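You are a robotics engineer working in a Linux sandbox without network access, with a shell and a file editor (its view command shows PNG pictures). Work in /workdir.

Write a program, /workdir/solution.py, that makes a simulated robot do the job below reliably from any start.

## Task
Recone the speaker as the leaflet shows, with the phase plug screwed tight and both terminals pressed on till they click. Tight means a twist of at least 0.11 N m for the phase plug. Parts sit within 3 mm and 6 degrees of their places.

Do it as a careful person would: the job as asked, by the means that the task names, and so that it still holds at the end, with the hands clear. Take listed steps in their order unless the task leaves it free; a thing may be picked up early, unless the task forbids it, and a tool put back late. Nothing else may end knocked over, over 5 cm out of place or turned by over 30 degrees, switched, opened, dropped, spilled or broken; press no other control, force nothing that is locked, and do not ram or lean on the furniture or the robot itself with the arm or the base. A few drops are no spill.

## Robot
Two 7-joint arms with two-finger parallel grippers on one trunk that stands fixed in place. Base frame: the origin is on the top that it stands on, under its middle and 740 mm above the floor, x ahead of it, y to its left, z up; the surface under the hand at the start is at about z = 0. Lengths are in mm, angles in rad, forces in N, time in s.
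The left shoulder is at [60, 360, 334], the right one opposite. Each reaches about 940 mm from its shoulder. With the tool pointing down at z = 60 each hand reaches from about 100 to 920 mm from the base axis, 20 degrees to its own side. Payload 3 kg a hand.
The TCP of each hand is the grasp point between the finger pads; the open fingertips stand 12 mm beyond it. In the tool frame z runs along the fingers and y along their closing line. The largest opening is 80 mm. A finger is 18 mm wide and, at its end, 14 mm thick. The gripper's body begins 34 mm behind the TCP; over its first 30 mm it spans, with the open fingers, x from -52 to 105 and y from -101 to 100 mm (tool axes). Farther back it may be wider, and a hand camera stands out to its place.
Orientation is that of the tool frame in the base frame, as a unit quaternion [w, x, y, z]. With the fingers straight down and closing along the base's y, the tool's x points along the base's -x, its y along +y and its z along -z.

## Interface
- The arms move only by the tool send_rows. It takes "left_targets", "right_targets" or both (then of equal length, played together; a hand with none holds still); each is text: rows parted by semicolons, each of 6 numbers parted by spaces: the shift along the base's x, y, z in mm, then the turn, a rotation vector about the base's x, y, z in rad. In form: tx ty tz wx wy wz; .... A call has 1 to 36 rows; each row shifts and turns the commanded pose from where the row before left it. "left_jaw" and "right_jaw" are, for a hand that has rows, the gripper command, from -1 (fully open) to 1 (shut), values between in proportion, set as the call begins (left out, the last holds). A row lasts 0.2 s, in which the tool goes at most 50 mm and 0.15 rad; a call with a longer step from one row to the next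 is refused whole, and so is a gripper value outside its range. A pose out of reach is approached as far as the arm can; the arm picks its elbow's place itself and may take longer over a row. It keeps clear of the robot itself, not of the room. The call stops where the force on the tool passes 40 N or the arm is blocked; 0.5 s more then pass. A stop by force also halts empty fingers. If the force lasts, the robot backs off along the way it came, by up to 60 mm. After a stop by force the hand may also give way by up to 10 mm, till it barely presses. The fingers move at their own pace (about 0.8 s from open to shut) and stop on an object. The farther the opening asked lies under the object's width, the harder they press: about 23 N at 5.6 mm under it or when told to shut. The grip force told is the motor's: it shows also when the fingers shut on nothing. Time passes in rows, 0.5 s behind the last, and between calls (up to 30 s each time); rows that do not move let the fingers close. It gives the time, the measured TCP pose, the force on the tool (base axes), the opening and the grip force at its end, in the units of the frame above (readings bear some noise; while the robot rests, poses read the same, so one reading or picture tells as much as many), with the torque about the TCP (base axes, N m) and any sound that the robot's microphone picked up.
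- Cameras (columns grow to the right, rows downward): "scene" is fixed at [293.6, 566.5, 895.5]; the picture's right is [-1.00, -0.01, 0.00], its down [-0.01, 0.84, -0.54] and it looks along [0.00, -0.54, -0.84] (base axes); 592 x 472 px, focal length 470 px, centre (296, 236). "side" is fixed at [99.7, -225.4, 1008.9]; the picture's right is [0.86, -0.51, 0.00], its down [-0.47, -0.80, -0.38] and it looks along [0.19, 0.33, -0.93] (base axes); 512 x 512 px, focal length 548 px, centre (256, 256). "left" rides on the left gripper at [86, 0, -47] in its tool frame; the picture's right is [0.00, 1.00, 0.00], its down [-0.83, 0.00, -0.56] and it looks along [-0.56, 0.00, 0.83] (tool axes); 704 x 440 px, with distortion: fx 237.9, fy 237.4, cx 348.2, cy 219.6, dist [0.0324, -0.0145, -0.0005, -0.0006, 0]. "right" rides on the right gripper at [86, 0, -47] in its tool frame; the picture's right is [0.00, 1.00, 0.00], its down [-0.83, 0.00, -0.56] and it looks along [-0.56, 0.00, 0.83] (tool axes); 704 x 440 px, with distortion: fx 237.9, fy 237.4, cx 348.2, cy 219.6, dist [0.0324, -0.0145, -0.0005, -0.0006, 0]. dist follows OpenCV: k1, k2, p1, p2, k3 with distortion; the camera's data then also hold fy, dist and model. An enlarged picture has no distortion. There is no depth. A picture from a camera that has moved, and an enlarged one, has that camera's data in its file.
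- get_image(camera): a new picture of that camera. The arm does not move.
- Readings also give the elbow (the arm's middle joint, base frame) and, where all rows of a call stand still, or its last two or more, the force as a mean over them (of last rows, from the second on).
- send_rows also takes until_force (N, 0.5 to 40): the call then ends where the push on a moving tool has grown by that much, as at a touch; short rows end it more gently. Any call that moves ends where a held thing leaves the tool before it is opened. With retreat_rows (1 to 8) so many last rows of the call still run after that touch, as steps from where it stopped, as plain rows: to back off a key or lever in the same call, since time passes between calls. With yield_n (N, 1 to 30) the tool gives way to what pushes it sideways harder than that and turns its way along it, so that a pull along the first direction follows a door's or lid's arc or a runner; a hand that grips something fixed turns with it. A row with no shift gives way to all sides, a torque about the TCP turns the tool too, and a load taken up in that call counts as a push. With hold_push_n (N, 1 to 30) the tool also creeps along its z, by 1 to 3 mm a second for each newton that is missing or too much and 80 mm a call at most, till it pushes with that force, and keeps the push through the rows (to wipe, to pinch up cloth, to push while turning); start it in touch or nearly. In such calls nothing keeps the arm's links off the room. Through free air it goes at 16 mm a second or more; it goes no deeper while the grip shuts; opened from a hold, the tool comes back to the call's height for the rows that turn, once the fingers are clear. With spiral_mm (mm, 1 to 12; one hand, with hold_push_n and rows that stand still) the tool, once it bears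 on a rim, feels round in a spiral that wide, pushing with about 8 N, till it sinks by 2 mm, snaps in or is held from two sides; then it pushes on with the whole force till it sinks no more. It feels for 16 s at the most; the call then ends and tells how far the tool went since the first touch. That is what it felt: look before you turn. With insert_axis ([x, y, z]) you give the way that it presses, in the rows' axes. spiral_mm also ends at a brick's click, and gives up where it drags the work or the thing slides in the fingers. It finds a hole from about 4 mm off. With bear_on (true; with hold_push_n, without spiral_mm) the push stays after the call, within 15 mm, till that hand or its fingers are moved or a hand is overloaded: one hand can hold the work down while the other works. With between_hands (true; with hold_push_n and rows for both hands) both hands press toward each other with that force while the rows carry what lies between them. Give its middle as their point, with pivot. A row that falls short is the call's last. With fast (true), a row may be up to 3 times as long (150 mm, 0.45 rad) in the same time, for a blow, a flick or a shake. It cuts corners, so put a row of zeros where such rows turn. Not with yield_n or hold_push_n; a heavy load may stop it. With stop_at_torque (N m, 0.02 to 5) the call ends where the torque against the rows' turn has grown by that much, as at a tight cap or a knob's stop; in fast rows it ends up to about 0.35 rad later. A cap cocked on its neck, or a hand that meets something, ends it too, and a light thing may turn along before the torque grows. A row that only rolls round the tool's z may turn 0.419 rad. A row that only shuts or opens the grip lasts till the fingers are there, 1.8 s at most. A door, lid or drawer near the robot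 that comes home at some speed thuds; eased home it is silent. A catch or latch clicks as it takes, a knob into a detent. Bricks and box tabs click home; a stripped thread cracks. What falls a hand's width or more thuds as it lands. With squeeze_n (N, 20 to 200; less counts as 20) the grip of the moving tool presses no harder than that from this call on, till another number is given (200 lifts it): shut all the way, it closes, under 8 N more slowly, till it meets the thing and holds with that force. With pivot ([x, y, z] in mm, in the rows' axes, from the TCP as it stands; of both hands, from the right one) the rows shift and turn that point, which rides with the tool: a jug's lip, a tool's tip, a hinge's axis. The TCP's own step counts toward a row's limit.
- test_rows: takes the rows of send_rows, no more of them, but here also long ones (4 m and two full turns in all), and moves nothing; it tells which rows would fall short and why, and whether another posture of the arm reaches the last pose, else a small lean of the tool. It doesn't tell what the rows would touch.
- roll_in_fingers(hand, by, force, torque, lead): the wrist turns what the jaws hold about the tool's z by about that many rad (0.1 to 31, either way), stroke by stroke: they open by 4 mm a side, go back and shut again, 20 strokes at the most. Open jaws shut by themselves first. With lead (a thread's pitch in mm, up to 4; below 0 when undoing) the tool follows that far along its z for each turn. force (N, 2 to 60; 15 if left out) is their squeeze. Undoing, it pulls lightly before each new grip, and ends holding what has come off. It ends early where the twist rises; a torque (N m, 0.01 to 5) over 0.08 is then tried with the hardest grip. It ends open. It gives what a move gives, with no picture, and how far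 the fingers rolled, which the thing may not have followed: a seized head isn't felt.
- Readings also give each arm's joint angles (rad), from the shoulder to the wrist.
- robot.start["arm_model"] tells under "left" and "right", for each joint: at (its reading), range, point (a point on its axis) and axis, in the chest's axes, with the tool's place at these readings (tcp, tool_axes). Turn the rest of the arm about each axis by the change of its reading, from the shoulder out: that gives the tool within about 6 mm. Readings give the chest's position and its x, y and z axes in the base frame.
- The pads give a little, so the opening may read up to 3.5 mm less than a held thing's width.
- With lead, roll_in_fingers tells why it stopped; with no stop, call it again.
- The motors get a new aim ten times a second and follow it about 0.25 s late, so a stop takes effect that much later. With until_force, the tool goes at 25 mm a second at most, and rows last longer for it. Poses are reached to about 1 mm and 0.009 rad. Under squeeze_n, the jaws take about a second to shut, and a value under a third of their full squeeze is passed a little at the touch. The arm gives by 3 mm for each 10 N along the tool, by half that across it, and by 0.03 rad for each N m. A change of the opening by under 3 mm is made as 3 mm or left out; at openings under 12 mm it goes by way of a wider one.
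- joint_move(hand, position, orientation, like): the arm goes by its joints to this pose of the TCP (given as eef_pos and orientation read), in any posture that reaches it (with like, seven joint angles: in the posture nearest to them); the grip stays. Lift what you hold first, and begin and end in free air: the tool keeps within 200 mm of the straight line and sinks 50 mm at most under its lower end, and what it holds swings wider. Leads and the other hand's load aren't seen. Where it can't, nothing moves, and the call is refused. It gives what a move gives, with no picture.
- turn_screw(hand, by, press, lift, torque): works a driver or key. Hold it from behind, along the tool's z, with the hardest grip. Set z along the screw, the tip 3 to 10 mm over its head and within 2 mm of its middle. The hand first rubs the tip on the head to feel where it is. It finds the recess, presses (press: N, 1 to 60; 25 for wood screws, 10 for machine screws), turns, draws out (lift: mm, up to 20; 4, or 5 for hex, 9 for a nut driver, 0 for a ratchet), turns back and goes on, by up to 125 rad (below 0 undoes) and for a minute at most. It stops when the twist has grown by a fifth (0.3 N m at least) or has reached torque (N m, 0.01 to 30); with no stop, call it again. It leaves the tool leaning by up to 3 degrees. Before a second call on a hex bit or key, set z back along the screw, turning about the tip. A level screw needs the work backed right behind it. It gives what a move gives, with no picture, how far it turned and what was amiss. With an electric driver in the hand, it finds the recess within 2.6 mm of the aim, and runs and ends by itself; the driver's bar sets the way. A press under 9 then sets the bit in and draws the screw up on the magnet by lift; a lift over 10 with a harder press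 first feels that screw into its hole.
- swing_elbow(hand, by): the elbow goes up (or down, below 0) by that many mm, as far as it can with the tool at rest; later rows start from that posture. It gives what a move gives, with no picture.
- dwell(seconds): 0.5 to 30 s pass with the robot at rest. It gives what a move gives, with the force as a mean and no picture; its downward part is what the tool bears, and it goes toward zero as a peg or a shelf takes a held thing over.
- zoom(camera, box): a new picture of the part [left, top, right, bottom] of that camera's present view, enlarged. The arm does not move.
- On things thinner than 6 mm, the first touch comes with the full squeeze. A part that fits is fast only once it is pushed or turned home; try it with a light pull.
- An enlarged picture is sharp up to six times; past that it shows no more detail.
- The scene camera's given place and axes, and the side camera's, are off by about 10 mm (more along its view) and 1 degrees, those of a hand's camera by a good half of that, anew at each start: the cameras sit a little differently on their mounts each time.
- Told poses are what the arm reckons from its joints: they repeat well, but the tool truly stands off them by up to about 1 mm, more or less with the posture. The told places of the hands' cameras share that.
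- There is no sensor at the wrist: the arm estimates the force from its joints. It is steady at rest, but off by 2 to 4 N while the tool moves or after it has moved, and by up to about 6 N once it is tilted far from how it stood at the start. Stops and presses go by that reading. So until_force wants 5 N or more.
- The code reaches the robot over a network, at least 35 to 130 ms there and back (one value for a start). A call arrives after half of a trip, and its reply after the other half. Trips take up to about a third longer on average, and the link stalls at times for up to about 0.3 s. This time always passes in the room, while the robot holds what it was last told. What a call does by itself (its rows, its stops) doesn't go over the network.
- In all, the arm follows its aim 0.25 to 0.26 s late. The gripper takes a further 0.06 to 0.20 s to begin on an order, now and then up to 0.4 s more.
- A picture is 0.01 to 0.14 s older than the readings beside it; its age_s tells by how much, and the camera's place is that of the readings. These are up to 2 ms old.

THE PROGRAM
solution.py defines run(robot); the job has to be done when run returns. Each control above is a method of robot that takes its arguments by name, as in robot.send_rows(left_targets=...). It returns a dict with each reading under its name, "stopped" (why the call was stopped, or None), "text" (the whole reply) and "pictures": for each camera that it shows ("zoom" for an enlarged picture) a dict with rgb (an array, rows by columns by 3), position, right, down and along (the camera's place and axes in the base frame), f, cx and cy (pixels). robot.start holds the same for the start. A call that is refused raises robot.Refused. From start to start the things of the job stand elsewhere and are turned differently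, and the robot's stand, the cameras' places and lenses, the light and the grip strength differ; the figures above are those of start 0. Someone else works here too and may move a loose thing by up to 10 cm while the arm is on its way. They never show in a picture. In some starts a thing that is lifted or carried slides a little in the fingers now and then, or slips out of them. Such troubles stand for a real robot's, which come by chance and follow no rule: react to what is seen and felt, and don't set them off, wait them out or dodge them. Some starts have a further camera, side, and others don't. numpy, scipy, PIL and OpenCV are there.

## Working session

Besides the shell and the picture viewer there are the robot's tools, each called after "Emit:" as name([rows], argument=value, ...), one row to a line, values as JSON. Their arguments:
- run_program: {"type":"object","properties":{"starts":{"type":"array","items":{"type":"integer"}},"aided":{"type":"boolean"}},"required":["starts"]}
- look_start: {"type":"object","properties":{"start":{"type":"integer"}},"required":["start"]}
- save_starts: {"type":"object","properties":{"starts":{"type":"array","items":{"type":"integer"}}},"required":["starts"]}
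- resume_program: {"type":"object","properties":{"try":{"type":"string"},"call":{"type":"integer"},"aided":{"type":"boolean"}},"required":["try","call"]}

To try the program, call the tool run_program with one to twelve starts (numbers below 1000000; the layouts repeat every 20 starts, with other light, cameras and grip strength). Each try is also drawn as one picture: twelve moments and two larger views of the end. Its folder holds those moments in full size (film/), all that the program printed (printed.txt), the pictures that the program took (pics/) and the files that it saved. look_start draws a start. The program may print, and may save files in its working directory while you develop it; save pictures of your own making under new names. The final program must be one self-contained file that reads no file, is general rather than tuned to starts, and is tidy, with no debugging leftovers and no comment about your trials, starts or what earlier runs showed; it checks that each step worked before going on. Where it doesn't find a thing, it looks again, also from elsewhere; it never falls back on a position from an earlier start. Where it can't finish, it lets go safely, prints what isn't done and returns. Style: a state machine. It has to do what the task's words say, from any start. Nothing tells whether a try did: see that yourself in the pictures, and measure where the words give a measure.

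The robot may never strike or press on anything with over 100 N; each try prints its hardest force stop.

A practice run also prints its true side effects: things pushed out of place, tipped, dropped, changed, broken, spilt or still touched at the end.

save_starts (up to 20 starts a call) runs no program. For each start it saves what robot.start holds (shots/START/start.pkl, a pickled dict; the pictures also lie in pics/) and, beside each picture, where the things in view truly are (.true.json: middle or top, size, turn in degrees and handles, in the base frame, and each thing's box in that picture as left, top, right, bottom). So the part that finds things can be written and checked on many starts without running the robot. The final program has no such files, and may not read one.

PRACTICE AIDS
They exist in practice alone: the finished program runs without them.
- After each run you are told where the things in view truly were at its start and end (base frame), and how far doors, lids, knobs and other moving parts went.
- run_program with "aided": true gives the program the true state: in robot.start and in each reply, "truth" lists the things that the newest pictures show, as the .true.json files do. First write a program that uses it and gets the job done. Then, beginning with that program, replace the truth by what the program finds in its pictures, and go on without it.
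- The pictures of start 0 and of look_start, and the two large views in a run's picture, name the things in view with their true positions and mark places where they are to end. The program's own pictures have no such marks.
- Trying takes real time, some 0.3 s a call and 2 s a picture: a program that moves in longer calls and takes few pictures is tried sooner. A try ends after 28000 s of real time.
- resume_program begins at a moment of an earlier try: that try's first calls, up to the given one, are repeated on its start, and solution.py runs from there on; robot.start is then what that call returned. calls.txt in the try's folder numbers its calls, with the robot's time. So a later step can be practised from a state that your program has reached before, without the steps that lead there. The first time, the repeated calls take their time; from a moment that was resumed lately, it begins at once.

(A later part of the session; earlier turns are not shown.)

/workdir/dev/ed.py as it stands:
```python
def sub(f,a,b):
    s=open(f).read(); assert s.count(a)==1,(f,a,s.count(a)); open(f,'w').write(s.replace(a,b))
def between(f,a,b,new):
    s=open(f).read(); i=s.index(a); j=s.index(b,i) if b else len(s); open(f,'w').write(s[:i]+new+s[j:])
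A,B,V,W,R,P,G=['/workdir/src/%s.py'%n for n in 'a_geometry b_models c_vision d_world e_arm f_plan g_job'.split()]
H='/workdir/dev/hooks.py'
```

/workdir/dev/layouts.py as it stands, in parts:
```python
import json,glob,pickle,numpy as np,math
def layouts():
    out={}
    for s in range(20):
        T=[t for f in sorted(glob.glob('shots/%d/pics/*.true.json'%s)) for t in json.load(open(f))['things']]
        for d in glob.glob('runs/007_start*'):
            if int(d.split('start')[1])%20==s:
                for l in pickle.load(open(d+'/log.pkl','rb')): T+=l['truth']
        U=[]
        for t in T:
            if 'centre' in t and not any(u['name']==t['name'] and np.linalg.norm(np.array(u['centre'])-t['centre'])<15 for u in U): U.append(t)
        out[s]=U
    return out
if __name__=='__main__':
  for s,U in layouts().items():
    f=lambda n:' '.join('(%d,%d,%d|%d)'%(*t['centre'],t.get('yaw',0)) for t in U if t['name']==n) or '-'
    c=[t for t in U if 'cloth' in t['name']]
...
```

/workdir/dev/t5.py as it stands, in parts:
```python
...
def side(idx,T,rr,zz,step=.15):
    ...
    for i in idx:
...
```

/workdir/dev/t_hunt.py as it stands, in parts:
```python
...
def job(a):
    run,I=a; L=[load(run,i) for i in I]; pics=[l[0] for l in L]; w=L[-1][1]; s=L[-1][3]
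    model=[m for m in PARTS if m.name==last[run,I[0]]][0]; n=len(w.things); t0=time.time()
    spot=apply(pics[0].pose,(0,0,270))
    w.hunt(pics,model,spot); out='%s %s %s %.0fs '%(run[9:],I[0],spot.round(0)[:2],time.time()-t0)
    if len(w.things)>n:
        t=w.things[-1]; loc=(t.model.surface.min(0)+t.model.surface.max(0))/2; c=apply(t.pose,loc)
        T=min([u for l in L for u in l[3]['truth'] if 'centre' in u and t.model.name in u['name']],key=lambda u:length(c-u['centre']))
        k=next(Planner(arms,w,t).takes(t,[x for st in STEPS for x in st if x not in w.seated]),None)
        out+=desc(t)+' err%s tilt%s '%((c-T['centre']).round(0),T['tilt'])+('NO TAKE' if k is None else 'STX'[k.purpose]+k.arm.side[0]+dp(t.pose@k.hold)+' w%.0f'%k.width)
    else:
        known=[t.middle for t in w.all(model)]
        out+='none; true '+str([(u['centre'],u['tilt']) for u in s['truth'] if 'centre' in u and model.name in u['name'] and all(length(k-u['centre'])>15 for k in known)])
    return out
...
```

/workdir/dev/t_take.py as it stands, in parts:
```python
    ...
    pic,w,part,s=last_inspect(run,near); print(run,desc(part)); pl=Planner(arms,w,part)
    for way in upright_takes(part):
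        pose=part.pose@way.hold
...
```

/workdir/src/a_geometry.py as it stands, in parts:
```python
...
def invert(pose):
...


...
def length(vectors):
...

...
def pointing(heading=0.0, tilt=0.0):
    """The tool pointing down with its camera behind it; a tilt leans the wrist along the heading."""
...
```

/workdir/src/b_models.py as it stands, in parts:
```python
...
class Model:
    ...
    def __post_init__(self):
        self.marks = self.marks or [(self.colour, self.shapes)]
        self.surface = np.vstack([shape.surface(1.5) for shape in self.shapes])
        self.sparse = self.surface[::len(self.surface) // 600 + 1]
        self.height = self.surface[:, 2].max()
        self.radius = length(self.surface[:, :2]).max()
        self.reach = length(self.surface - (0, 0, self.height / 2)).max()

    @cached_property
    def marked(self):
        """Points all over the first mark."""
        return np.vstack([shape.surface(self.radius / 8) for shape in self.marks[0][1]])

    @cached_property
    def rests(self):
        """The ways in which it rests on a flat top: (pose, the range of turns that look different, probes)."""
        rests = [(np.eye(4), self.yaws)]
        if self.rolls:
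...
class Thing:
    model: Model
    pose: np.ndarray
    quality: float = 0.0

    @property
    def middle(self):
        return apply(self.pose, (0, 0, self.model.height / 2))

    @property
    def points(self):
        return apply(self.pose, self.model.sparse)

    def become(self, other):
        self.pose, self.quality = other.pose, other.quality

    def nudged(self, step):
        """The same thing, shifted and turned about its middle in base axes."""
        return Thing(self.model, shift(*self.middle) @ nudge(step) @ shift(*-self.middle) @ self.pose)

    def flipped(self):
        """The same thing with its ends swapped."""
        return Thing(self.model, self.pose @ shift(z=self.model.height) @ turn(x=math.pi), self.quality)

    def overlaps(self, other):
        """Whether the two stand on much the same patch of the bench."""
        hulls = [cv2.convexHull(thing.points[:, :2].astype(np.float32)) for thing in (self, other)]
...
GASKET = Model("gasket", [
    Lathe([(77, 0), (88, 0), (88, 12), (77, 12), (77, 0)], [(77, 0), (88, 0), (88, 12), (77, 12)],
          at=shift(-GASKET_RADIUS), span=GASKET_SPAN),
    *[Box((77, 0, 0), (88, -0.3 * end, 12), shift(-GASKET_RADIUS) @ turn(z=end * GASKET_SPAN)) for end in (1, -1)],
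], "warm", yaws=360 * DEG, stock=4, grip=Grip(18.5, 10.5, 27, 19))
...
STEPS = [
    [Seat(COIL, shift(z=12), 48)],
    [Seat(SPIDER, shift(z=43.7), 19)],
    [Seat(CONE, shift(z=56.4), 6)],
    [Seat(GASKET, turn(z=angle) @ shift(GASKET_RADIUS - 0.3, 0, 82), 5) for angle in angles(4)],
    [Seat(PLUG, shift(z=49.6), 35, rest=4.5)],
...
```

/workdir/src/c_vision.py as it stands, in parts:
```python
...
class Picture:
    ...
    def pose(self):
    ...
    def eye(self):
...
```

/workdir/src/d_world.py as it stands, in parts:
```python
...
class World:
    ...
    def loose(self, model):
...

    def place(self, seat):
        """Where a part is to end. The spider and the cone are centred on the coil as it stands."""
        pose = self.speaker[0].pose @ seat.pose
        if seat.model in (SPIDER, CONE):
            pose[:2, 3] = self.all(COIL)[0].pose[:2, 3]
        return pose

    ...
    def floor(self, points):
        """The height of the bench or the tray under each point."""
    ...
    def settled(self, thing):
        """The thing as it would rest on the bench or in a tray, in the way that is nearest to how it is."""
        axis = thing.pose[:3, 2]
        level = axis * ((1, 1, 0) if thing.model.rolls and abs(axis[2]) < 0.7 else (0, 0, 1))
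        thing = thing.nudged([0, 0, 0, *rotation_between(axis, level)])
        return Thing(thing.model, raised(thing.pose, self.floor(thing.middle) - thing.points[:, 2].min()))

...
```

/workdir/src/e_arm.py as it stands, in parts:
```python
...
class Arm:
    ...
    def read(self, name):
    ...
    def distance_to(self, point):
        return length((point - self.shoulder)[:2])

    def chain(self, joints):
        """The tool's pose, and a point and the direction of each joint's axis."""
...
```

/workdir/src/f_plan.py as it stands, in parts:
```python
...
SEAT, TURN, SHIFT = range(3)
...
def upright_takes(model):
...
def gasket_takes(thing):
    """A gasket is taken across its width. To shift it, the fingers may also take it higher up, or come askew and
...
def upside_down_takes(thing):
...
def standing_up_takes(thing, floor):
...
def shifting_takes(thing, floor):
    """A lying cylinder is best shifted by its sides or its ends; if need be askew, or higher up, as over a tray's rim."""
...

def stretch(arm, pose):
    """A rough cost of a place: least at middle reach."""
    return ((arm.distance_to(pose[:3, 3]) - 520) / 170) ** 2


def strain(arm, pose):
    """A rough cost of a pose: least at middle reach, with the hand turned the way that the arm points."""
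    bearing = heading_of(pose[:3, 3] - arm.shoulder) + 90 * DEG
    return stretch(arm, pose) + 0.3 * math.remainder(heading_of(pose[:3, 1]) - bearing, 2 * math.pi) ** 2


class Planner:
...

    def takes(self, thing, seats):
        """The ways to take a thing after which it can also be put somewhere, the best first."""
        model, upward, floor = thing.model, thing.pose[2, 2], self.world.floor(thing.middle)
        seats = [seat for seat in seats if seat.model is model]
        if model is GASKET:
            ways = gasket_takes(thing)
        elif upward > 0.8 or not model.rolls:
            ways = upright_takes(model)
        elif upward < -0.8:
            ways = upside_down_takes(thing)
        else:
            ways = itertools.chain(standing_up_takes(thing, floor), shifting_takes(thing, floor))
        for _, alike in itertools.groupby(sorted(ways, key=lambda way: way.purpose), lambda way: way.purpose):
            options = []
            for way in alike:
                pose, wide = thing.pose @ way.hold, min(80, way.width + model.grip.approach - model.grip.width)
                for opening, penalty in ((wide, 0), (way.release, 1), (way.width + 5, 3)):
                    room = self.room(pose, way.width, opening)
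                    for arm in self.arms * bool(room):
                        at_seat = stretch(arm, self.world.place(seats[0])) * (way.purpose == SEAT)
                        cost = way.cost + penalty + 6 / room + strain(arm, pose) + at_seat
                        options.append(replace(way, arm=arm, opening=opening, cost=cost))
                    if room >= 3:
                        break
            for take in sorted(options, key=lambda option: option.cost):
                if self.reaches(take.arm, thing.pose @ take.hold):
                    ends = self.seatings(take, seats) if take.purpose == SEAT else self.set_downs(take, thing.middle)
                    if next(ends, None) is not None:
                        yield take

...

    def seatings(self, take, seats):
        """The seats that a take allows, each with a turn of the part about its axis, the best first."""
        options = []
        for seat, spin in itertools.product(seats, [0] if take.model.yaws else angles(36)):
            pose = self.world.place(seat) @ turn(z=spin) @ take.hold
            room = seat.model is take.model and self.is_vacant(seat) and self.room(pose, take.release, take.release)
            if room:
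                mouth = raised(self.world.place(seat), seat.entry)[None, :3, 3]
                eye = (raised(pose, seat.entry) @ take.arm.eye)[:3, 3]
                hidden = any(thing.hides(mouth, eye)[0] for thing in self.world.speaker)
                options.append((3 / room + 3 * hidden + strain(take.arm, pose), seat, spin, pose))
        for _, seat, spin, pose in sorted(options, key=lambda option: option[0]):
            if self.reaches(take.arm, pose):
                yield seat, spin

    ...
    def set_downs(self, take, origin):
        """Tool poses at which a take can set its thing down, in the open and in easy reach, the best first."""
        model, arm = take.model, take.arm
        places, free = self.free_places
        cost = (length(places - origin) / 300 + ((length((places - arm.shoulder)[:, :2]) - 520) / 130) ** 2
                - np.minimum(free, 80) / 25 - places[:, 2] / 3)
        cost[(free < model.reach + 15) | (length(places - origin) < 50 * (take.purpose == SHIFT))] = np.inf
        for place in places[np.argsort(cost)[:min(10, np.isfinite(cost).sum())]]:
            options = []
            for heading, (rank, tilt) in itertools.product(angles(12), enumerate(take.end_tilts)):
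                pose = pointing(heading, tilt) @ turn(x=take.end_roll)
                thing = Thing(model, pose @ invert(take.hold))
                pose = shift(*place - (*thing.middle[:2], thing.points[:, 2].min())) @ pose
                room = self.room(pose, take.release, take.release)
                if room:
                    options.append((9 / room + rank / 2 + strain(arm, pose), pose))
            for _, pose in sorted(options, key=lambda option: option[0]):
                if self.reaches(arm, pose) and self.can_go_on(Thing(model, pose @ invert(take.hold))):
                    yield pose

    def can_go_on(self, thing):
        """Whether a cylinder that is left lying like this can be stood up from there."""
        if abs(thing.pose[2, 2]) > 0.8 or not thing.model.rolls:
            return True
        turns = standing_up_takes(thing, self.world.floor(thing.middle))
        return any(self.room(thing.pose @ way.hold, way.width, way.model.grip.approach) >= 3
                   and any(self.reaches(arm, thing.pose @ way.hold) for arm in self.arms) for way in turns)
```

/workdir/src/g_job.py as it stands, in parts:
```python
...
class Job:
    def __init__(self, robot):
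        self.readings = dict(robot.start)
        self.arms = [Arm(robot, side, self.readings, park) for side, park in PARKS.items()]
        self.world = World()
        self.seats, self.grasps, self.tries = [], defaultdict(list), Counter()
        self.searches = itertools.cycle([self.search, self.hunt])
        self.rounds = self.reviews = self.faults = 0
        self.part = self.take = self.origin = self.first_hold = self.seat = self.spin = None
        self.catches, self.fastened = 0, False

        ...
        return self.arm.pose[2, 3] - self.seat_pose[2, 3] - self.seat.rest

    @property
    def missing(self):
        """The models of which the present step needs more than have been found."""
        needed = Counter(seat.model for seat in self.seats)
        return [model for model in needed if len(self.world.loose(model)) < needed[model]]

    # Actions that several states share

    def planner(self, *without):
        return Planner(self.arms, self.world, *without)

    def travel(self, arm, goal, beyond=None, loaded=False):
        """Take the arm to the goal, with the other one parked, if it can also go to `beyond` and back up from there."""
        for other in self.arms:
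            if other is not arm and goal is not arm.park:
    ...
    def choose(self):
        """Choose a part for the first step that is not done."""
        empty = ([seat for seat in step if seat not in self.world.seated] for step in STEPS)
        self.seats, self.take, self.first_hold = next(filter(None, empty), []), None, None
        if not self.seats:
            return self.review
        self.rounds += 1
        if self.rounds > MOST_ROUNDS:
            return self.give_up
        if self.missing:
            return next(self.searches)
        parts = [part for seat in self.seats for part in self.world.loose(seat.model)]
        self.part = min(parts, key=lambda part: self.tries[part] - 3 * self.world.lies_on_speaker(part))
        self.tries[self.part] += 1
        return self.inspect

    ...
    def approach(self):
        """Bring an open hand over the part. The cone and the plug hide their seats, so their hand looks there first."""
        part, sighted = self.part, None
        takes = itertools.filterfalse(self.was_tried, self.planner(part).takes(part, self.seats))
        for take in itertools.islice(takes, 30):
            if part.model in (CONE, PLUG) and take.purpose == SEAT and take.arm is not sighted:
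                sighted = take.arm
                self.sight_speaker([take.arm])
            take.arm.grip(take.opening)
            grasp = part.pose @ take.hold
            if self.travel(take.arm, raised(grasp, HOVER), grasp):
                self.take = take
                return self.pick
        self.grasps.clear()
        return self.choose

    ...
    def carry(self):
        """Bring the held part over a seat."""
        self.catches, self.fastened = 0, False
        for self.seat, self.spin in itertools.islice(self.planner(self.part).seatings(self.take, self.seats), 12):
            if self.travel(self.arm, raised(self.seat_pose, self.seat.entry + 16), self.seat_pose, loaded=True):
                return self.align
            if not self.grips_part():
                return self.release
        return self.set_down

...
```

```bash
cd /workdir; cat > /tmp/e.py <<'E'
exec(open('dev/ed.py').read())
sub(W,'''    def place(self, seat):
''','''    @property
    def open_seats(self):
        """The empty seats of the first step that is not done."""
        empty = ([seat for seat in step if seat not in self.seated] for step in STEPS)
        return next(filter(None, empty), [])

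    @property
    def missing(self):
        """The models of which that step needs more than have been found."""
        needed = Counter(seat.model for seat in self.open_seats)
        return [model for model in needed if len(self.loose(model)) < needed[model]]

    def place(self, seat):
''')
between(G,'''    @property
    def missing(self):''','''    # Actions that several''','')
s=open(G).read()
s=s.replace('self.missing','self.world.missing')
s=s.replace("self.seats, self.grasps, self.tries = [], defaultdict(list), Counter()","self.grasps, self.tries = defaultdict(list), Counter()")
s=s.replace('''        empty = ([seat for seat in step if seat not in self.world.seated] for step in STEPS)
        self.seats, self.take, self.first_hold = next(filter(None, empty), []), None, None
        if not self.seats:
''','''        self.take = self.first_hold = None
        if not self.world.open_seats:
''')
s=s.replace("for seat in self.seats for part","for seat in self.world.open_seats for part")
s=s.replace("takes(part, self.seats)","takes(part)").replace("seatings(self.take, self.seats)","seatings(self.take)")
open(G,'w').write(s)
sub(P,'''def stretch(arm, pose):''','''def ways_to_take(thing, floor):
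    model, upward = thing.model, thing.pose[2, 2]
    if model is GASKET:
        return gasket_takes(thing)
    if upward > 0.8 or not model.rolls:
        return upright_takes(model)
    if upward < -0.8:
        return upside_down_takes(thing)
    return itertools.chain(standing_up_takes(thing, floor), shifting_takes(thing, floor))


def stretch(arm, pose):''')
between(P,'''    def takes(self, thing, seats):''','''        for _, alike in''','''    def takes(self, thing):
        """The ways to take a thing after which it can also be put somewhere, the best first."""
        model, ways = thing.model, ways_to_take(thing, self.world.floor(thing.middle))
        goal = self.world.place(next(seat for seat in self.world.open_seats if seat.model is model))
''')
sub(P,'''                        at_seat = stretch(arm, self.world.place(seats[0])) * (way.purpose == SEAT)
                        cost = way.cost + penalty + 6 / room + strain(arm, pose) + at_seat
''','''                        cost = way.cost + penalty + 6 / room + strain(arm, pose) + stretch(arm, goal) * (way.purpose == SEAT)
''')
sub(P,"self.seatings(take, seats) if","self.seatings(take) if")
sub(P,"def seatings(self, take, seats):","def seatings(self, take):")
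sub(P,"itertools.product(seats, [0] if","itertools.product(self.world.open_seats, [0] if")
sub(P,'''    @cached_property
    def free_places(self):''','''    def seaters(self, model):
        """The arms that can bring a part of this model to a seat."""
        ways = [way for way in ways_to_take(Thing(model, np.eye(4)), 0) if way.purpose == SEAT][:2]
        return [arm for arm in self.arms if any(next(self.seatings(replace(way, arm=arm)), None) for way in ways)]

    @cached_property
    def free_places(self):''')
between(P,'''        """Tool poses at which a take can set its thing down''','''        cost[(free <''','''        """Tool poses at which a take can set its thing down, the best first: in the open and in easy reach, and,
        unless it is left lying, in reach of an arm that can seat it."""
        model, arm = take.model, take.arm
        places, free = self.free_places
        cost = length(places - origin) / 300 + awkwardness(arm, places) - np.minimum(free, 80) / 25 - places[:, 2] / 3
        if not Thing(model, pointing(0, take.end_tilts[0]) @ invert(take.hold)).lies:
            onward = np.min([awkwardness(seater, places) for seater in self.seaters(model) or self.arms], 0)
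            cost += np.where(onward < 1.6, onward / 2, np.inf)
''')
sub(P,'''def strain(arm, pose):''','''def awkwardness(arm, places):
    return ((arm.distance_to(places) - 520) / 130) ** 2


def strain(arm, pose):''')
sub(P,"        if abs(thing.pose[2, 2]) > 0.8 or not thing.model.rolls:\n","        if not thing.lies:\n")
sub(R,"return length((point - self.shoulder)[:2])","return length((point - self.shoulder)[..., :2])")
E
python3 /tmp/e.py; grep -n "class Thing" -A62 src/b_models.py src/a_geometry.py src/c_vision.py | cut -d- -f3- | head -90; cat dev/p_off.py
```

```text
src/b_models.py:72:class Thing:
    model: Model
    pose: np.ndarray
    quality: float = 0.0

    @property
    def middle(self):
        return apply(self.pose, (0, 0, self.model.height / 2))

    @property
    def points(self):
        return apply(self.pose, self.model.sparse)

    def become(self, other):
        self.pose, self.quality = other.pose, other.quality

    def nudged(self, step):
        """The same thing, shifted and turned about its middle in base axes."""
        return Thing(self.model, shift(*self.middle) @ nudge(step) @ shift(*-self.middle) @ self.pose)

    def flipped(self):
        """The same thing with its ends swapped."""
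        return Thing(self.model, self.pose @ shift(z=self.model.height) @ turn(x=math.pi), self.quality)

    def overlaps(self, other):
        """Whether the two stand on much the same patch of the bench."""
        hulls = [cv2.convexHull(thing.points[:, :2].astype(np.float32)) for thing in (self, other)]
        return cv2.intersectConvexConvex(*hulls)[0] > 0.4 * min(map(cv2.contourArea, hulls))

    def meets(self, other):
        """Whether the two take up much the same space, at least in part."""
        near = length(self.middle - other.middle) < self.model.reach + other.model.reach
        return near and (length(self.points[::7, None] - other.points).min(1) < 3).mean() > 0.25

    def hides(self, points, eye):
        rays = points - eye
        near = length(np.cross(self.middle - eye, rays)) < length(rays) * self.model.reach
        if near.any():
            back = invert(self.pose)
            points, eye = apply(back, points[near]), apply(back, eye)
            near[near] = np.any([shape.hides(points, eye) for shape in self.model.shapes], axis=0)
        return near


def tray_model(colour, half_x, half_y, contrast):
    shapes, corner = [], 12.0
    for quarter, (far, wide) in enumerate([(half_x, half_y), (half_y, half_x)] * 2):
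        at, half = turn(z=quarter * 90 * DEG), wide - corner
        shapes.append(Lathe([(2, -half), (2, half)], at=at @ shift(far - 2, 0, TRAY_RIM - 2) @ turn(x=90 * DEG), outlined=True))
        shapes.append(Lathe([(corner, 0), (corner, TRAY_RIM), (corner - 4, TRAY_RIM), (corner - 4, 0)], span=45 * DEG,
                            at=at @ shift(far - corner, half) @ turn(z=45 * DEG)))
    top = Box((-half_x, -half_y, TRAY_RIM - 2), (half_x, half_y, TRAY_RIM - 2))
    return Model(colour + " tray", shapes, margin=8, yaws=180 * DEG, contrast=contrast, marks=[(colour, [top])])


def board_shapes(at):
    pins = [Lathe([(2, 0), (2, 7), (0, 10.3)], [(11.5, 0), (4, 0)], at=at @ shift(y=y)) for y in (20, -20)]
    return [Box((-12.5, -35.6, -3), (12.5, 35.6, 0), at), *pins]


def terminal_model(name, colour):
    body = Lathe([(0, 0), (7.2, 0), (7.9, 0.7), (7.9, 19.1), (7.2, 19.8), (0, 19.8)], [(7.2, 0.1), (7.2, 19.6)], outlined=True)
    return Model(name, [body], colour, grip=Grip(20, 15, 30, 24, ahead=3), rolls=True, roughness=0.35)
import sys,pickle,glob,time
sys.path.insert(0,'dev')
from layouts import layouts
exec(''.join(open(f).read() for f in sorted(glob.glob('src/[a-f]_*.py'))))
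np.set_printoptions(precision=0,suppress=True,linewidth=200)
def world_of(U,flip=0):
    w=World()
    for t in U:
        n=t['name']; c=np.array(t['centre'],float); y=t.get('yaw',0)*DEG+90*DEG
        at=lambda z:shift(c[0],c[1],z)@turn(z=y)
        if 'basket' in n: w.things.append(Thing(BASKET,at(0)@shift(16.7)))
        elif 'leaflet' in n: w.things.append(Thing(LEAFLET,at(0)@shift(-96.5)))
        elif 'tray' in n: w.things.append(Thing(TRAYS['green' in n],at(0)))
        elif 'gasket' in n: w.things.append(Thing(GASKET,at(5)@shift(10)))
        elif 'cloth' in n: w.things.append(Thing(Model('cloth',[Box((-110,-100,0),(110,100,70))]),shift(c[0],c[1])))
        else:
            m=[m for m in PARTS if m.name in n][0]
            if t['tilt']>45: w.things.append(Thing(m,shift(c[0],c[1],c[2]-m.radius if m is PLUG else (5 if c[2]>10 else 0))@turn(z=y-(90*DEG if m is PLUG else 0)+flip*math.pi)@m.rests[1][0]))
            else: w.things.append(Thing(m,at(5)))
            if m is CONE: w.things.append(Thing(PEG,at(5)))
    return w
def desc(pose): return '(%.0f %.0f h%.0f t%.0f)'%(*pose[:2,3],(heading_of(pose[:3,1])/DEG-90+180)%360-180,math.degrees(math.asin(-pose[2,0]))*-1)
if __name__=='__main__':
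  LY=layouts(); st=pickle.load(open('shots/1/start.pkl','rb'))
  arms=[Arm(None,s,st,None) for s in('right','left')]
  for s in eval(sys.argv[1]):
   for flip in (0,1):
    w=world_of(LY[s],flip); out=[]; t0=time.time()
    if not w.all(BASKET): print(s,'no basket'); continue
    for step in STEPS:
        seats=list(step); stuck=[]
        while seats:
            T=[t for m in {x.model for x in seats} for t in w.loose(m) if t not in stuck]
            if not T: break
            t=T[0]; pl=Planner(arms,w,t); show=not flip or t.model in (PLUG,BLACK,RED)
            v=next(Planner(arms,w).views(t,arms,190),None) if show else 1
            k=next(pl.takes(t,seats),None)
            if k is None: out.append(t.model.name[:3]+' NONE'); stuck.append(t); continue
            g=t.pose@k.hold
            if show and (v is None or k.purpose or pl.room(g,k.width,k.opening)<3 or len(sys.argv)>2): out.append('%s %s%s%s r%g%s'%(t.model.name[:3],'STX'[k.purpose],k.arm.side[0],desc(g),pl.room(g,k.width,k.opening),' NOVIEW' if v is None else ''))
            if k.purpose==SEAT:
                seat,spin=next(pl.seatings(k,seats)); t.pose=w.place(seat); w.seated[seat]=t; seats.remove(seat)
            else:
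                P=next(pl.set_downs(k,t.middle)); t.pose=P@invert(k.hold)
                if len(sys.argv)>2: out[-1]+='>'+desc(P)
                if t.pose[2,2]>.8: t.pose=shift(*t.middle[:2],w.floor(t.middle))
    print(s,flip,'%.0fs'%(time.time()-t0),' | '.join(out),flush=True)
```

```bash
cd /workdir; cat > /tmp/e.py <<'E'
exec(open('dev/ed.py').read())
sub(P,"cost += np.where(onward < 1.6, onward / 2, np.inf)","cost += onward / 2 + 6 * (onward > 1.6)")
sub(B,'''    def become(self, other):''','''    @property
    def lies(self):
        """Whether it is a cylinder that lies on its side."""
        return self.model.rolls and abs(self.pose[2, 2]) < 0.8

    def become(self, other):''')
sub(P,'''    model, upward = thing.model, thing.pose[2, 2]
    if model is GASKET:
        return gasket_takes(thing)
    if upward > 0.8 or not model.rolls:
        return upright_takes(model)
    if upward < -0.8:
        return upside_down_takes(thing)
    return itertools.chain(standing_up_takes(thing, floor), shifting_takes(thing, floor))
''','''    if thing.model is GASKET:
        return gasket_takes(thing)
    if thing.lies:
        return itertools.chain(standing_up_takes(thing, floor), shifting_takes(thing, floor))
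    return upside_down_takes(thing) if thing.model.rolls and thing.pose[2, 2] < 0 else upright_takes(thing.model)
''')
sub(W,"((1, 1, 0) if thing.model.rolls and abs(axis[2]) < 0.7 else (0, 0, 1))","((1, 1, 0) if thing.lies else (0, 0, 1))")
E
python3 /tmp/e.py; sed -i 's/pl.takes(t,seats)/pl.takes(t)/; s/pl.seatings(k,seats)/pl.seatings(k)/' dev/p_off.py; sed -i 's/.takes(t,\[x for st in STEPS for x in st if x not in w.seated\])/.takes(t)/' dev/t_hunt.py
(python3 dev/p_off.py "range(0,20,2)" > /tmp/a.txt 2>&1 & python3 dev/p_off.py "range(1,20,2)" > /tmp/b.txt 2>&1; wait); cat /tmp/a.txt /tmp/b.txt | sed 's/([^)]*)//g; s/ r6//g' | sort -n | cut -c1-200
```

```text
0 0 15s pha Xr | pha Tr | red Tl | bla Xl r3 | bla Tl
0 1 11s pha Xr | pha Tr | red Xl | red Tl | bla Tl r3
1 0 17s pha Xr | pha Tr | red Xl | red Tl r3 | bla Xl | bla Tl r3
1 1 11s pha Xr | pha Tr | red Xl | red Tl | bla Tl
2 0 11s red Xl | red Tl | bla Tl r3
2 1 8s red Tl r3 | bla Xl | bla Tl r3
3 0 15s pha Xr | pha Tl | red Tl r3 | bla Tl
3 1 10s pha Xr | pha Tr | red Tl | bla Tl
4 0 12s pha Tr | red Xl | red Tl | bla Tr
4 1 12s pha Xr | pha Tr | red Tl | bla Xl | bla Tl
5 0 16s pha Tl | red Xl | red Tl r3 | bla Xl | bla Tl
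5 1 12s pha Xr | pha Tr | red Tl r3 | bla Tl
6 0 13s red Tl | bla Xl | bla Tl
6 1 9s red Xl | red Tl | bla Xl | bla Tl
7 0 10s red Tl | bla Xl | bla Tl r3
7 1 9s red Tl | bla Xl | bla Tl
8 0 12s pha Xr | pha Tr | red Tl r1.5 | bla Tl r1.5
8 1 11s pha Xr | pha Tr | red Xl | red Tl | bla Tl r3
9 0 16s gas Sr r1.5 | gas Xl | red Xl | red Tl r3 | bla Xl | bla Tl
9 1 12s red Tl | bla Xl | bla Tl r3
10 0 11s red Tl r3 | bla Xl r3 | bla Tl
10 1 12s red Xl | red Tl | bla Xl r3 | bla Tl
11 0 13s red Tl r3 | bla Xl r3 | bla Tl
11 1 12s red Xl | red Xl | red Tl | bla Tl r3
12 0 14s pha Xr | pha Tr | red Xl | red Tl | bla Tl
12 1 10s pha Xr | pha Tr | red Tl | bla Tl r3
13 0 14s pha Tr | red Xl r3 | red Tl | bla Tl
13 1 14s pha Xr | pha Tr r3 | red Xl r3 | red Tl | bla Xl | bla Tl
14 0 13s pha Tr r3 | red Tl r1.5 | bla Tl r3
14 1 13s pha Xr | pha Tr r3 | red Tl r3 | bla Xl | bla Tl r3
15 0 17s pha Xr | pha Tr r3 | red Xl | red Tl | bla Xl | bla Tl
15 1 12s pha Xr | pha Tr r3 | red Tl r3 | bla Xl | bla Tl
16 0 12s red Xl r3 | red Tl | bla Xl | bla Tl
16 1 10s red Xl r3 | red Tl r3 | bla Tl r3
17 0 12s red Tl r1.5 | bla Tl
17 1 9s red Tl r1.5 | bla Tl r3
18 0 12s red Tl r3 | bla Xl | bla Tl
18 1 9s red Tr r3 | bla Tl
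19 0 7s red Xl | red Tl | bla Xl | bla Tl
19 1 5s red Xl | red Tr | bla Tl
```

```bash
cd /workdir; cat dev/show.sh; . dev/show.sh; show 030_start406 "SET_DOWN t=2" 12 6 170 | grep -v "pic "| head -20; echo; show 031_start416 "SET_DOWN t=3" 8 4 170 | grep -v "pic " | head; echo; show 031_start411 "left 25.8" 14 16 150; echo;  show 031_start413 "sits False" 16 8 150 | grep -v "pic "
```

```text
show () 
{ 
    n=$(grep -n "$2" runs/$1/dev.log | head -1 | cut -d: -f1);
    echo "== $1";
    sed -n "$((n-$3)),$((n+$4))p" runs/$1/dev.log | sed 's/\["stopped in row.*//' | cut -c1-${5:-140}
}
== 030_start406
  pin True gasket[ 445.7 -224.    11.1] z[  0   0 100] q0.87 err[-1.5  0.6  0.1] tilt0
APPROACH t=228 cpu=30 gasket 
PICK t=240 cpu=31 gasket S left w10 o27
  sees True gasket[ 447.8 -223.9   11.1] z[  0   0 100] q0.83 err[0.6 0.7 0.1] tilt0
  sees True gasket[ 447.8 -224.3   11.2] z[  0   0 100] q0.74 err[0.6 0.3 0.2] tilt0
  hold True op 10.5 [-38.4  -9.   10.3] lean 0.3 gasket[ 447.7 -223.6   65.1] z[  0   0 100] q0.68 err[0.5 0.9 0.1] tilt0
CARRY t=248 cpu=31 gasket 
SET_DOWN t=248 cpu=31 gasket 
  hold True op 10.5 [-37.8  -9.1  10.6] lean 0.4 gasket[ 446.8 -224.5   42.9] z[  0   1 100] q0.67 err[-0.4  1.2  0.9] tilt0
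    ! send_rows (436.2 -187.5 22.1 h-60 t0) F [0.5, 0.2, -0.1] op 10.5 stopped in row 12 (left hand): touch 
RELEASE t=254 cpu=32 gasket 
INSPECT t=257 cpu=32 gasket 

== 031_start416
PICK t=312 cpu=38 gasket S left w10 o27
  sees True gasket[ 281.  -232.3   11. ] z[  0   0 100] q0.88 err[-0.1  0.4 -0. ] tilt0
  sees True gasket[ 281.4 -232.6   10.9] z[  0   0 100] q0.85 err[ 0.2  0.1 -0.1] tilt0
  hold True op 10.4 [-0.8  0.3 12.2] lean 0.3 gasket[ 281.7 -233.3   63.7] z[  0   0 100] q0.82 err[-0.4 -0.6 -0.3] tilt0
CARRY t=319 cpu=39 gasket 
SET_DOWN t=319 cpu=39 gasket 
  hold True op 10.4 [-0.6  0.3 12.1] lean 0.3 gasket[ 281.2 -232.4   39.9] z[  1   0 100] q0.80 err[ 0.1 -0.8 -1.1] tilt0
    ! send_rows (281.3 -232.0 22.6 h-94 t-0) F [0.6, -1.1, 1.0] op 10.4 stopped in row 11 (left hand): touch 
RELEASE t=325 cpu=39 gasket 

== 031_start411
CARRY t=729 cpu=70 black terminal 
ALIGN t=738 cpu=71 black terminal 
    pic 109 r (192.3 87.8 80.4 h-1 t0)
  hold True op 14.4 [-2.9 -0.1  9.6] lean 0.4 black t[195.2  87.8  70.8] z[  0  -1 100] q0.52 err[ 0.2 -0.2 -0.2] tilt1
  board True [304.7  64.6   0.6] yaw -1.36
    pic 110 r (191.1 87.8 74.6 h-1 t-0)
  hold True op 14.4 [-3.1 -0.1  9.6] lean 0.4 black t[194.2  87.6  65. ] z[ -1   0 100] q0.47 err[ 0.2 -0.4 -1. ] tilt0
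  board True [304.7  64.7   0.5] yaw -1.34
  aligned [ 0.8  0.1  0.2 -1.5 -3.3  2.8]
INSERT t=741 cpu=71 black terminal 
    ! send_rows (190.3 87.3 64.3 h-1 t0) F [2.1, -0.1, -0.5] op 14.4 stopped in row 3 (right hand): touch 
    ! send_rows (190.4 87.4 64.2 h-1 t0) F [2.6, -0.8, -0.8] op 14.4 stopped in row 2 (right hand): touch 
    ! send_rows (190.4 87.4 64.2 h-1 t0) F [-0.2, -0.9, -0.1] op 14.4 stopped in row 3 (right hand): touch 
    ! send_rows (190.3 87.5 64.3 h-1 t0) F [1.6, -0.4, -0.3] op 14.4 stopped in row 4 (right hand): touch 
  left 25.8 F [0.9, -0.4, -2.7] off [-0.5  0.2] False
ALIGN t=750 cpu=71 black terminal 
    pic 111 r (190.7 87.6 81.0 h-1 t0)
  hold True op 14.4 [-2.8 -0.1  9.7] lean 0.2 black t[193.4  87.4  71.3] z[  0   0 100] q0.55 err[-0.5 -0.6 -0.7] tilt0
  board True [304.6  64.6   0.4] yaw -1.43
    pic 112 r (190.3 87.7 74.0 h-1 t0)
  hold True op 14.4 [-3.3 -0.1  9.4] lean 0.2 black t[193.6  87.5  64.5] z[  0   0 100] q0.51 err[-0.4 -0.5 -0.5] tilt0
  board True [304.8  64.7   0.5] yaw -1.40
  aligned [ 0.1 -0.3 -0.4  2.6  0.8  1.7]
INSERT t=754 cpu=71 black terminal 
    ! send_rows (191.0 87.5 64.2 h-1 t-0) F [1.9, -0.6, -0.2] op 14.4 stopped in row 3 (right hand): touch 
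    ! send_rows (191.5 87.6 63.7 h-1 t-0) F [1.0, -1.0, 1.4] op 14.4 stopped in row 3 (right hand): touch 
    ! send_rows (192.7 87.2 58.8 h-1 t-0) F [5.7, 0.0, 0.3] op 14.4 stopped in row 6 (right hand): touch 
  left -0.6 F [-0.1, 0.1, 4.2] off [ 2.1 -0.2] False
PRESS t=761 cpu=72 black terminal 
    ! send_rows (193.1 87.4 54.4 h-1 t-0) F [0.2, -0.3, 6.0] op 14.4 None []
    ! send_rows (193.1 87.5 54.3 h-2 t-0) F [1.7, -0.9, 8.4] op 14.4 None []

== 031_start413
  hold True op 10.8 [-0.2 -0.2 11.8] lean 0.3 gasket[ 389.1 -342.9   64.9] z[  0   0 100] q0.83 err[-0.1  0.4 -0.2] tilt0
CARRY t=289 cpu=41 gasket 
ALIGN t=298 cpu=41 gasket 
  hold True op 10.2 [ 0.2  0.2 11.5] lean 0.5 gasket[ 356.6 -118.   108.2] z[  1  -1 100] q0.60 err[4.6 0.2 0.3] tilt1
  speaker True [357.4 -34.4   0.4] yaw -0.18 q0.26
  hold True op 10.2 [ 0.4  0.  11.7] lean 0.3 gasket[ 356.9 -116.1  103.4] z[  0   0 100] q0.61 err[5.  0.1 0.4] tilt1
  speaker True [357.4 -34.6   0.1] yaw -0.22 q0.25
  aligned [ 0.1 -0.   0.6  2.6  2.8 -1.3]
INSERT t=302 cpu=43 gasket 
    ! send_rows (358.0 -116.5 100.8 h1 t0) F [0.9, 0.0, 1.8] op 10.2 stopped in row 4 (right hand): touch 
  left 1.0 F [0.9, 0.0, 1.8] off [0.5 0.3] False
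CHECK t=304 cpu=43 gasket 
  speaker True [357.4 -33.1  -0.3] yaw -0.38 q0.25
  sits False [-6.3 -1.3  1.4] gasket[ 350.6 -116.6   89. ] z[  4  -5 100] q0.73 err[0.2 0.5 0.6] tilt5
INSPECT t=307 cpu=43 gasket 
  pin True gasket[ 350.4 -116.7   88.7] z[  4  -7 100] q0.82 err[0.1 0.4 0.3] tilt5
APPROACH t=320 cpu=45 gasket 
PICK t=326 cpu=45 gasket S left w10 o27
  sees True gasket[ 349.4 -117.3   88.7] z[  4  -7 100] q0.74 err[-0.9 -0.1  0.4] tilt5
```

```bash
cd /workdir; cat src/c_vision.py; grep -h -B1 "^PRESS" runs/03[01]*/dev.log | grep left | sed 's/.*off//; s/False//' | tr -d '\n'
```

```text
# ---------------------------------------------------------------------------------------------
# Vision
# ---------------------------------------------------------------------------------------------

SEEN_WELL, SEEN_FAINTLY = 0.4, 0.28
HOLE_SHADE = 0.12
SLIDES = [(0, 0, 0), (5, 0, 0), (-5, 0, 0), (0, 5, 0), (0, -4, 0), (0, 0, 9), (0, 0, -9)]


def ramp(values, low, high):
    return np.clip((values - low) / (high - low), 0, 1)


def best_of(trials):
    """Of pairs (score, result), the result with the highest score."""
    return max(trials, key=lambda trial: trial[0])[1]


def sample(image, pixels):
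    """The image's values at these pixels, zero outside."""
    flat = pixels.reshape(-1, 2).astype(np.float32)
    rows = np.resize(flat, (len(flat) // 1024 + 1, 1024, 2))
    values = cv2.remap(image, rows, None, cv2.INTER_LINEAR)
    return values.reshape(-1, *image.shape[2:])[:len(flat)].reshape(pixels.shape[:-1] + image.shape[2:])


def camera_pose(data):
    left, _, right = np.linalg.svd(np.array([data["right"], data["down"], data["along"]]).T)
    pose = shift(*data["position"])
    pose[:3, :3] = left @ right
    return pose


@dataclass
class Camera:
    """What is learned about a hand camera: its true pose in the told one, and its colour cast."""
    mount: np.ndarray = field(default_factory=lambda: np.eye(4))
    cast: np.ndarray = None
    calibrated: bool = False


class Picture:
    def __init__(self, data, camera, fingers):
        self.camera, self.fingers = camera, fingers
        self.told = camera_pose(data)
        self.focal, self.centre = data["f"], np.array([data["cx"], data["cy"]]) - 0.5
        self.rgb = rgb = np.asarray(data["rgb"], np.float32)
        self.size = np.array(rgb.shape[1::-1])
        lab = cv2.GaussianBlur(cv2.cvtColor(rgb / 255, cv2.COLOR_RGB2Lab), (0, 0), 0.9)
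        self.slopes = [cv2.Scharr(lab, -1, 1 - axis, axis, scale=1 / 32) for axis in (0, 1)]
        self.grain = 0.3 + 2.5 * float(np.median(length(self.slopes[0])))
        red, green, blue = np.log(cv2.GaussianBlur(rgb, (0, 0), 0.8) + 8).transpose(2, 0, 1)
        chroma = np.array([red - green, (red + green) / 2 - blue])
        if camera.cast is None:
            camera.cast = np.median(chroma, axis=(1, 2), keepdims=True)
        self.redness, self.warmth = chroma - camera.cast
        self.light = (red + green + blue) / 3
        self.colours = {}

    @property
    def pose(self):
        return self.told @ self.camera.mount

    @property
    def eye(self):
        return self.pose[:3, 3]

    def colour(self, name):
        """How well each pixel matches a colour, from 0 to 1."""
        if name not in self.colours:
            self.colours[name] = self._match(name).astype(np.float32)
        return self.colours[name]

    def _match(self, name):
        if name == "warm":
            return ramp(self.warmth, 0.35, 0.55) * ramp(self.redness, 1.3, 1.1)
        if name == "red":
            return ramp(self.redness - 0.5 * self.warmth, 0.3, 0.6)
        if name == "green":
            return ramp(self.redness, -0.08, -0.2)
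        if name == "cream":
            return ramp(self.warmth, 0.1, 0.18) * ramp(self.redness, -0.08, 0.0)
        if name == "paper":
            return ramp(self.redness, 0.01, 0.04) * ramp(self.warmth, 0.0, 0.03)
        shade = ramp(self.light - np.percentile(self.light, 70), -0.4, -0.8)
        return shade * ramp(self.warmth, 0.5, 0.3) * ramp(abs(self.redness), 0.3, 0.15)

    def pixels(self, seen):
        """The pixels of points given in the camera's frame."""
        return seen[..., :2] * (self.focal / np.maximum(seen[..., 2:], 1)) + self.centre

    def project(self, points):
        return self.pixels(apply(invert(self.pose), points))

    def inside(self, pixels):
        return (abs(pixels - self.size / 2) < self.size / 2 - 4).all(-1)

    def shows(self, points, things):
        """Which of the points are in the picture and hidden neither by the things nor by the fingers."""
        shown = self.inside(self.project(points))
        for thing in (*things, self.fingers):
            shown[shown] = ~thing.hides(points[shown], self.eye)
        return shown


class Edges:
    """A picture's edges near the expected outline of some things: a few candidates for each outline point."""

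    def __init__(self, picture, things, others, reach):
        self.picture = picture
        found = []
        for thing in things:
            eye = apply(invert(thing.pose), picture.eye)
            for shape in thing.model.shapes:
                points, tangents = shape.edges(eye, 0.6 + thing.model.radius / 30)
                found.append((apply(thing.pose, points), tangents @ thing.pose[:3, :3].T))
        points, tangents = map(np.vstack, zip(*found))
        shown = picture.shows(points, [*things, *others])
        self.share = shown.sum() / (np.sum(~np.any([t.hides(points, picture.eye) for t in things], axis=0)) + 1)
        self.points = points = points[shown]
        self.pixels = picture.project(points)
        along = picture.project(points + 0.05 * tangents[shown]) - self.pixels
        along /= length(along)[:, None] + 1e-12
        self.normals = along[:, ::-1] * [1, -1]
        self.scale = picture.focal / np.maximum(apply(invert(picture.pose), points)[:, 2], 1)
        self.blur = np.hypot(things[0].model.roughness, 0.55 / self.scale)

        width = int(min(reach * np.median(np.r_[self.scale, 1]), 40)) + 4
        offsets = np.arange(-width, width + 0.1, 0.5)
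        across = self.pixels[:, None] + self.normals[:, None] * offsets[:, None]
        dx, dy = (sample(slope, across) for slope in picture.slopes)
        steep = length(dx * self.normals[:, None, :1] + dy * self.normals[:, None, 1:])
        askew = length(dx * along[:, None, :1] + dy * along[:, None, 1:])
        before, here, after = steep[:, :-2], steep[:, 1:-1], steep[:, 2:]
        peaks = (here > before) & (here >= after) & (askew[:, 1:-1] < 0.6 * here)
        strength = peaks * here ** 2 / (here ** 2 + picture.grain ** 2)
        offsets = offsets[1:-1] + 0.25 * (before - after) / np.minimum(before - 2 * here + after, -1e-6)
        best = np.argsort(-peaks.astype(float) * here * np.exp(-(offsets / width) ** 2), axis=1)[:, :5]
        self.offsets = np.take_along_axis(offsets, best, 1) / self.scale[:, None]
        self.strength = np.take_along_axis(strength, best, 1)

    def moved(self, motion, mount):
        """How far, in mm across itself, the outline goes when the things and the camera's mount move."""
        seen = apply(invert(self.picture.pose @ mount) @ motion, self.points)
        return ((self.picture.pixels(seen) - self.pixels) * self.normals).sum(1) / self.scale


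def fit(pictures, things, others, reach, slack, axes=np.eye(4), mount_slack=None):
    """Move the things, as one body, till their outlines lie on the pictures' edges.

    `slack` is how far they are expected to be off along and about `axes`; with `mount_slack` the
    camera's mount is corrected too. Returns how well the visible outline is matched, from 0 to 1;
    the first thing's quality is that, lessened if little of the outline is visible.
    """
    slack = np.r_[slack, mount_slack or []] + 1e-6
    total = np.zeros(len(slack))
    units = np.diag(np.resize([1e-2] * 3 + [1e-4] * 3, len(slack)))

    def motions(step):
        frame = axes.copy()
        frame[:3, 3] = things[0].middle
        return frame @ nudge(step[:6]) @ invert(frame), nudge(step[6:]) if mount_slack else np.eye(4)

    for window in (reach, reach / 2, reach / 5, 0):
        edges = [Edges(picture, things, others, window) for picture in pictures]
        offsets, strength, blur = (np.concatenate([getattr(e, name) for e in edges])
                                   for name in ("offsets", "strength", "blur"))
        if len(blur) < 12:
            things[0].quality = 0.0
            return 0.0
        slopes = np.stack([np.concatenate([e.moved(*motions(unit)) for e in edges]) / unit.sum() for unit in units], 1)
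        step = np.zeros(len(slack))
        for width in np.linspace(0.6, 0.25, 8) * window:
            misses = offsets - (slopes @ step)[:, None]
            match = strength * np.exp(-0.5 * misses ** 2 / (blur ** 2 + width ** 2)[:, None])
            weights = match / (match.sum(1, keepdims=True) + 0.2) * (40 * len(edges) / len(blur) / blur ** 2)[:, None]
            normal = slopes.T @ (slopes * weights.sum(1)[:, None]) + np.diag(slack ** -2.0)
            step = np.linalg.solve(normal, slopes.T @ (weights * offsets).sum(1) - total / slack ** 2)
        total += step
        motion, mount = motions(step)
        for thing in things:
            thing.pose = motion @ thing.pose
        pictures[0].camera.mount = pictures[0].camera.mount @ mount
    things[0].quality = match.max(1).mean() * min(1.0, 2.5 * max(e.share for e in edges)) / things[0].model.contrast
    return match.max(1).mean()


def propose(picture, model, places):
    """For each way of resting, the poses at which the picture shows the model's colours, the likeliest first."""
    back = invert(picture.pose)
    colours = [picture.colour(name) for name, _ in model.marks]

    def shade(colour, seen, probes, yaw):
        offsets = (probes @ (back @ turn(z=yaw))[:3, :3].T).astype(np.float32)
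        return sample(colour, picture.pixels(seen[:, None] + offsets))

    def best_first(rest, span, probes):
        inner = probes[0][0]
        centre = (inner.min(0) + inner.max(0)) * (0.5, 0.5, 0)
        probes, radii = [pairs - centre for pairs in probes], length((inner - centre)[:, :2])
        tinted = sample(colours[0], picture.project(places + (0, 0, inner[:, 2].mean()))) > 0.5
        size = 2 * int(radii.min() / model.margin) + 3
        near = places[cv2.dilate(tinted.astype(np.uint8), np.ones((size, size), np.uint8)) > 0]
        seen = apply(back, near).astype(np.float32)
        widest = max(length(pairs[0, :, :2]).max() for pairs in probes)
        yaws = angles(int(span * widest / model.margin / 2) + 12 if span else 1, span) - span / 2
        scores = np.zeros((len(yaws), len(near)))
        for row, yaw in zip(scores, yaws):
            likely = shade(colours[0], seen, probes[0][0, ::7], yaw).mean(1) > 0.35
            for colour, (inside, outside) in zip(colours, probes):
                contrast = shade(colour, seen[likely], inside, yaw) * (1.25 - shade(colour, seen[likely], outside, yaw))
                row[likely] += contrast.mean(1) / len(colours)
        while scores.size and scores.max() > 0.3:
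            yaw, place = np.unravel_index(scores.argmax(), scores.shape)
            yield shift(*near[place]) @ turn(z=yaws[yaw]) @ shift(*-centre) @ rest
            scores[np.ix_(np.cos(yaws - yaws[yaw]) > 0.7, length(near - near[place]) < 4 * model.margin)] = 0

    return [best_first(*rest) for rest in model.rests]


def tint(picture, thing, others):
    """The share of the thing's first mark that has its colour in the picture."""
    colour, points = thing.model.marks[0][0], apply(thing.pose, thing.model.marked)
    pixels = picture.project(points[picture.shows(points, others)])
    return sample(picture.colour(colour), pixels).sum() / max(len(pixels), 1)


def coverage(pictures, thing):
    """How much of the thing's first mark lies on its colour in the pictures, hidden or not."""
    colour, points = thing.model.marks[0][0], apply(thing.pose, thing.model.marked)
    return np.mean([sample(picture.colour(colour), picture.project(points)).mean() for picture in pictures])


def on_its_colour(pictures, thing):
    """A copy of the thing, moved step by step to where the pictures have most of it on its colour."""
    steps = np.vstack([np.eye(6), -np.eye(6)]) / np.repeat([1, thing.model.reach], 3)
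    for size in (10, 6, 6, 6, 3, 3, 3, 3, 1.5, 1.5, 1.5):
        thing = max([thing, *map(thing.nudged, size * steps)], key=lambda trial: coverage(pictures, trial))
    return thing


def refined(picture, thing, others, reach, leaning=False):
    """A copy of the thing, fitted to the picture. A part's quality tells how well its colour matches, too."""
    thing = Thing(thing.model, thing.pose)
    sink, tilt = (6, 0.2) if leaning else (0.2 * (thing.model in PARTS) if picture.camera.calibrated else 8, 0)
    fit([picture], [thing], others, reach, [10, 10, sink, tilt, tilt, 0.2])
    if thing.model in PARTS:
        thing.quality *= min(1.0, tint(picture, thing, others) / 0.7)
    return thing


def centred(measured, planned):
    """A measured hold, once the pads have centred and straightened the thing between them as was planned."""
    return planned @ nudge(difference(np.eye(4), invert(planned) @ measured) * (1, 0, 1, 0, 1, 0))


def fitted_in_hand(picture, thing, others, tool, first_hold):
    """A copy of a held thing, fitted to the picture: as the fingers first took it, or else as it has slid in them."""
    def fitted(pose, slack, handicap):
        trial = Thing(thing.model, pose)
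        fit([picture], [trial], others, 3.5, slack, tool)
        return trial.quality - handicap, trial

    firm, loose = [2, 0.5, 0.65, 0.02, 0.003, 0.04], [4, 0.5, 3, 0.02, 0.1, 0.06]
    trials = [fitted(tool @ invert(first_hold), firm, 0), fitted(thing.pose, firm, 0.02)]
    trials += [fitted(tool @ shift(x, 0, z) @ turn(y=tilt * DEG) @ invert(tool) @ thing.pose, loose, 0.08) for x, z, tilt in SLIDES]
    return best_of(trials)


def right_way_round(picture, thing, others):
    """The cylinder, or its flipped self, by what marks its foot: the flat end, the winding or the hole."""
    def mean(image, radius, height):
        points = apply(thing.pose, Lathe([(radius, height), (radius + 0.01, height)]).surface(0.5))
        points = points[picture.shows(points, [thing, *others])]
        return np.median(sample(image, picture.project(points))) if len(points) > 3 else np.nan

    height = thing.model.height
    if thing.model is PLUG:
        return max(thing, refined(picture, thing.flipped(), others, 3), key=lambda t: t.quality)
    if thing.model is COIL:
        wrong = mean(picture.redness, 16.7, height - 8) - mean(picture.redness, 16.7, 8) > 0.05
    else:
        foot, top = (mean(picture.light, 5, z) - mean(picture.light, 1, z) for z in (0, height))
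        wrong = foot < HOLE_SHADE or top > HOLE_SHADE
    return thing.flipped() if wrong else thing
 [1.2 0. ]  [0.7 0.1]  [ 0.8 -0. ]  [ 1.1 -0.1]  [ 1.1 -0. ]  [ 1.1 -0.3]  [ 1.3 -0.8]  [0.7 0.5]  [1.4 0.1]  [0.6 0.7]  [ 0.9 -0.5]  [1.1 0.1]  [ 0.8 -0.1]  [ 0.5 -0.2]  [1.2 0.2]  [0.5 0.3]  [ 1.1 -0.1]  [ 0.9 -0.4]  [1.3 0.1]  [ 1.2 -0.2]  [ 1.4 -0.1]  [ 1.2 -0.3]  [ 2.1 -0.2]  [0.8 0.2]  [ 0.6 -0. ]  [0.8 0.1]  [ 1.1 -0.3]  [0.5 0.1]  [ 1.1 -0.4]  [ 0.9 -0.2]  [ 0.9 -0.3]  [0.8 0.2]  [ 1.2 -0.2]  [ 0.7 -0.3]  [ 1.5 -0.1]  [1.  0.5]  [ 0.7 -0.7]  [1.1 0.5] 
```

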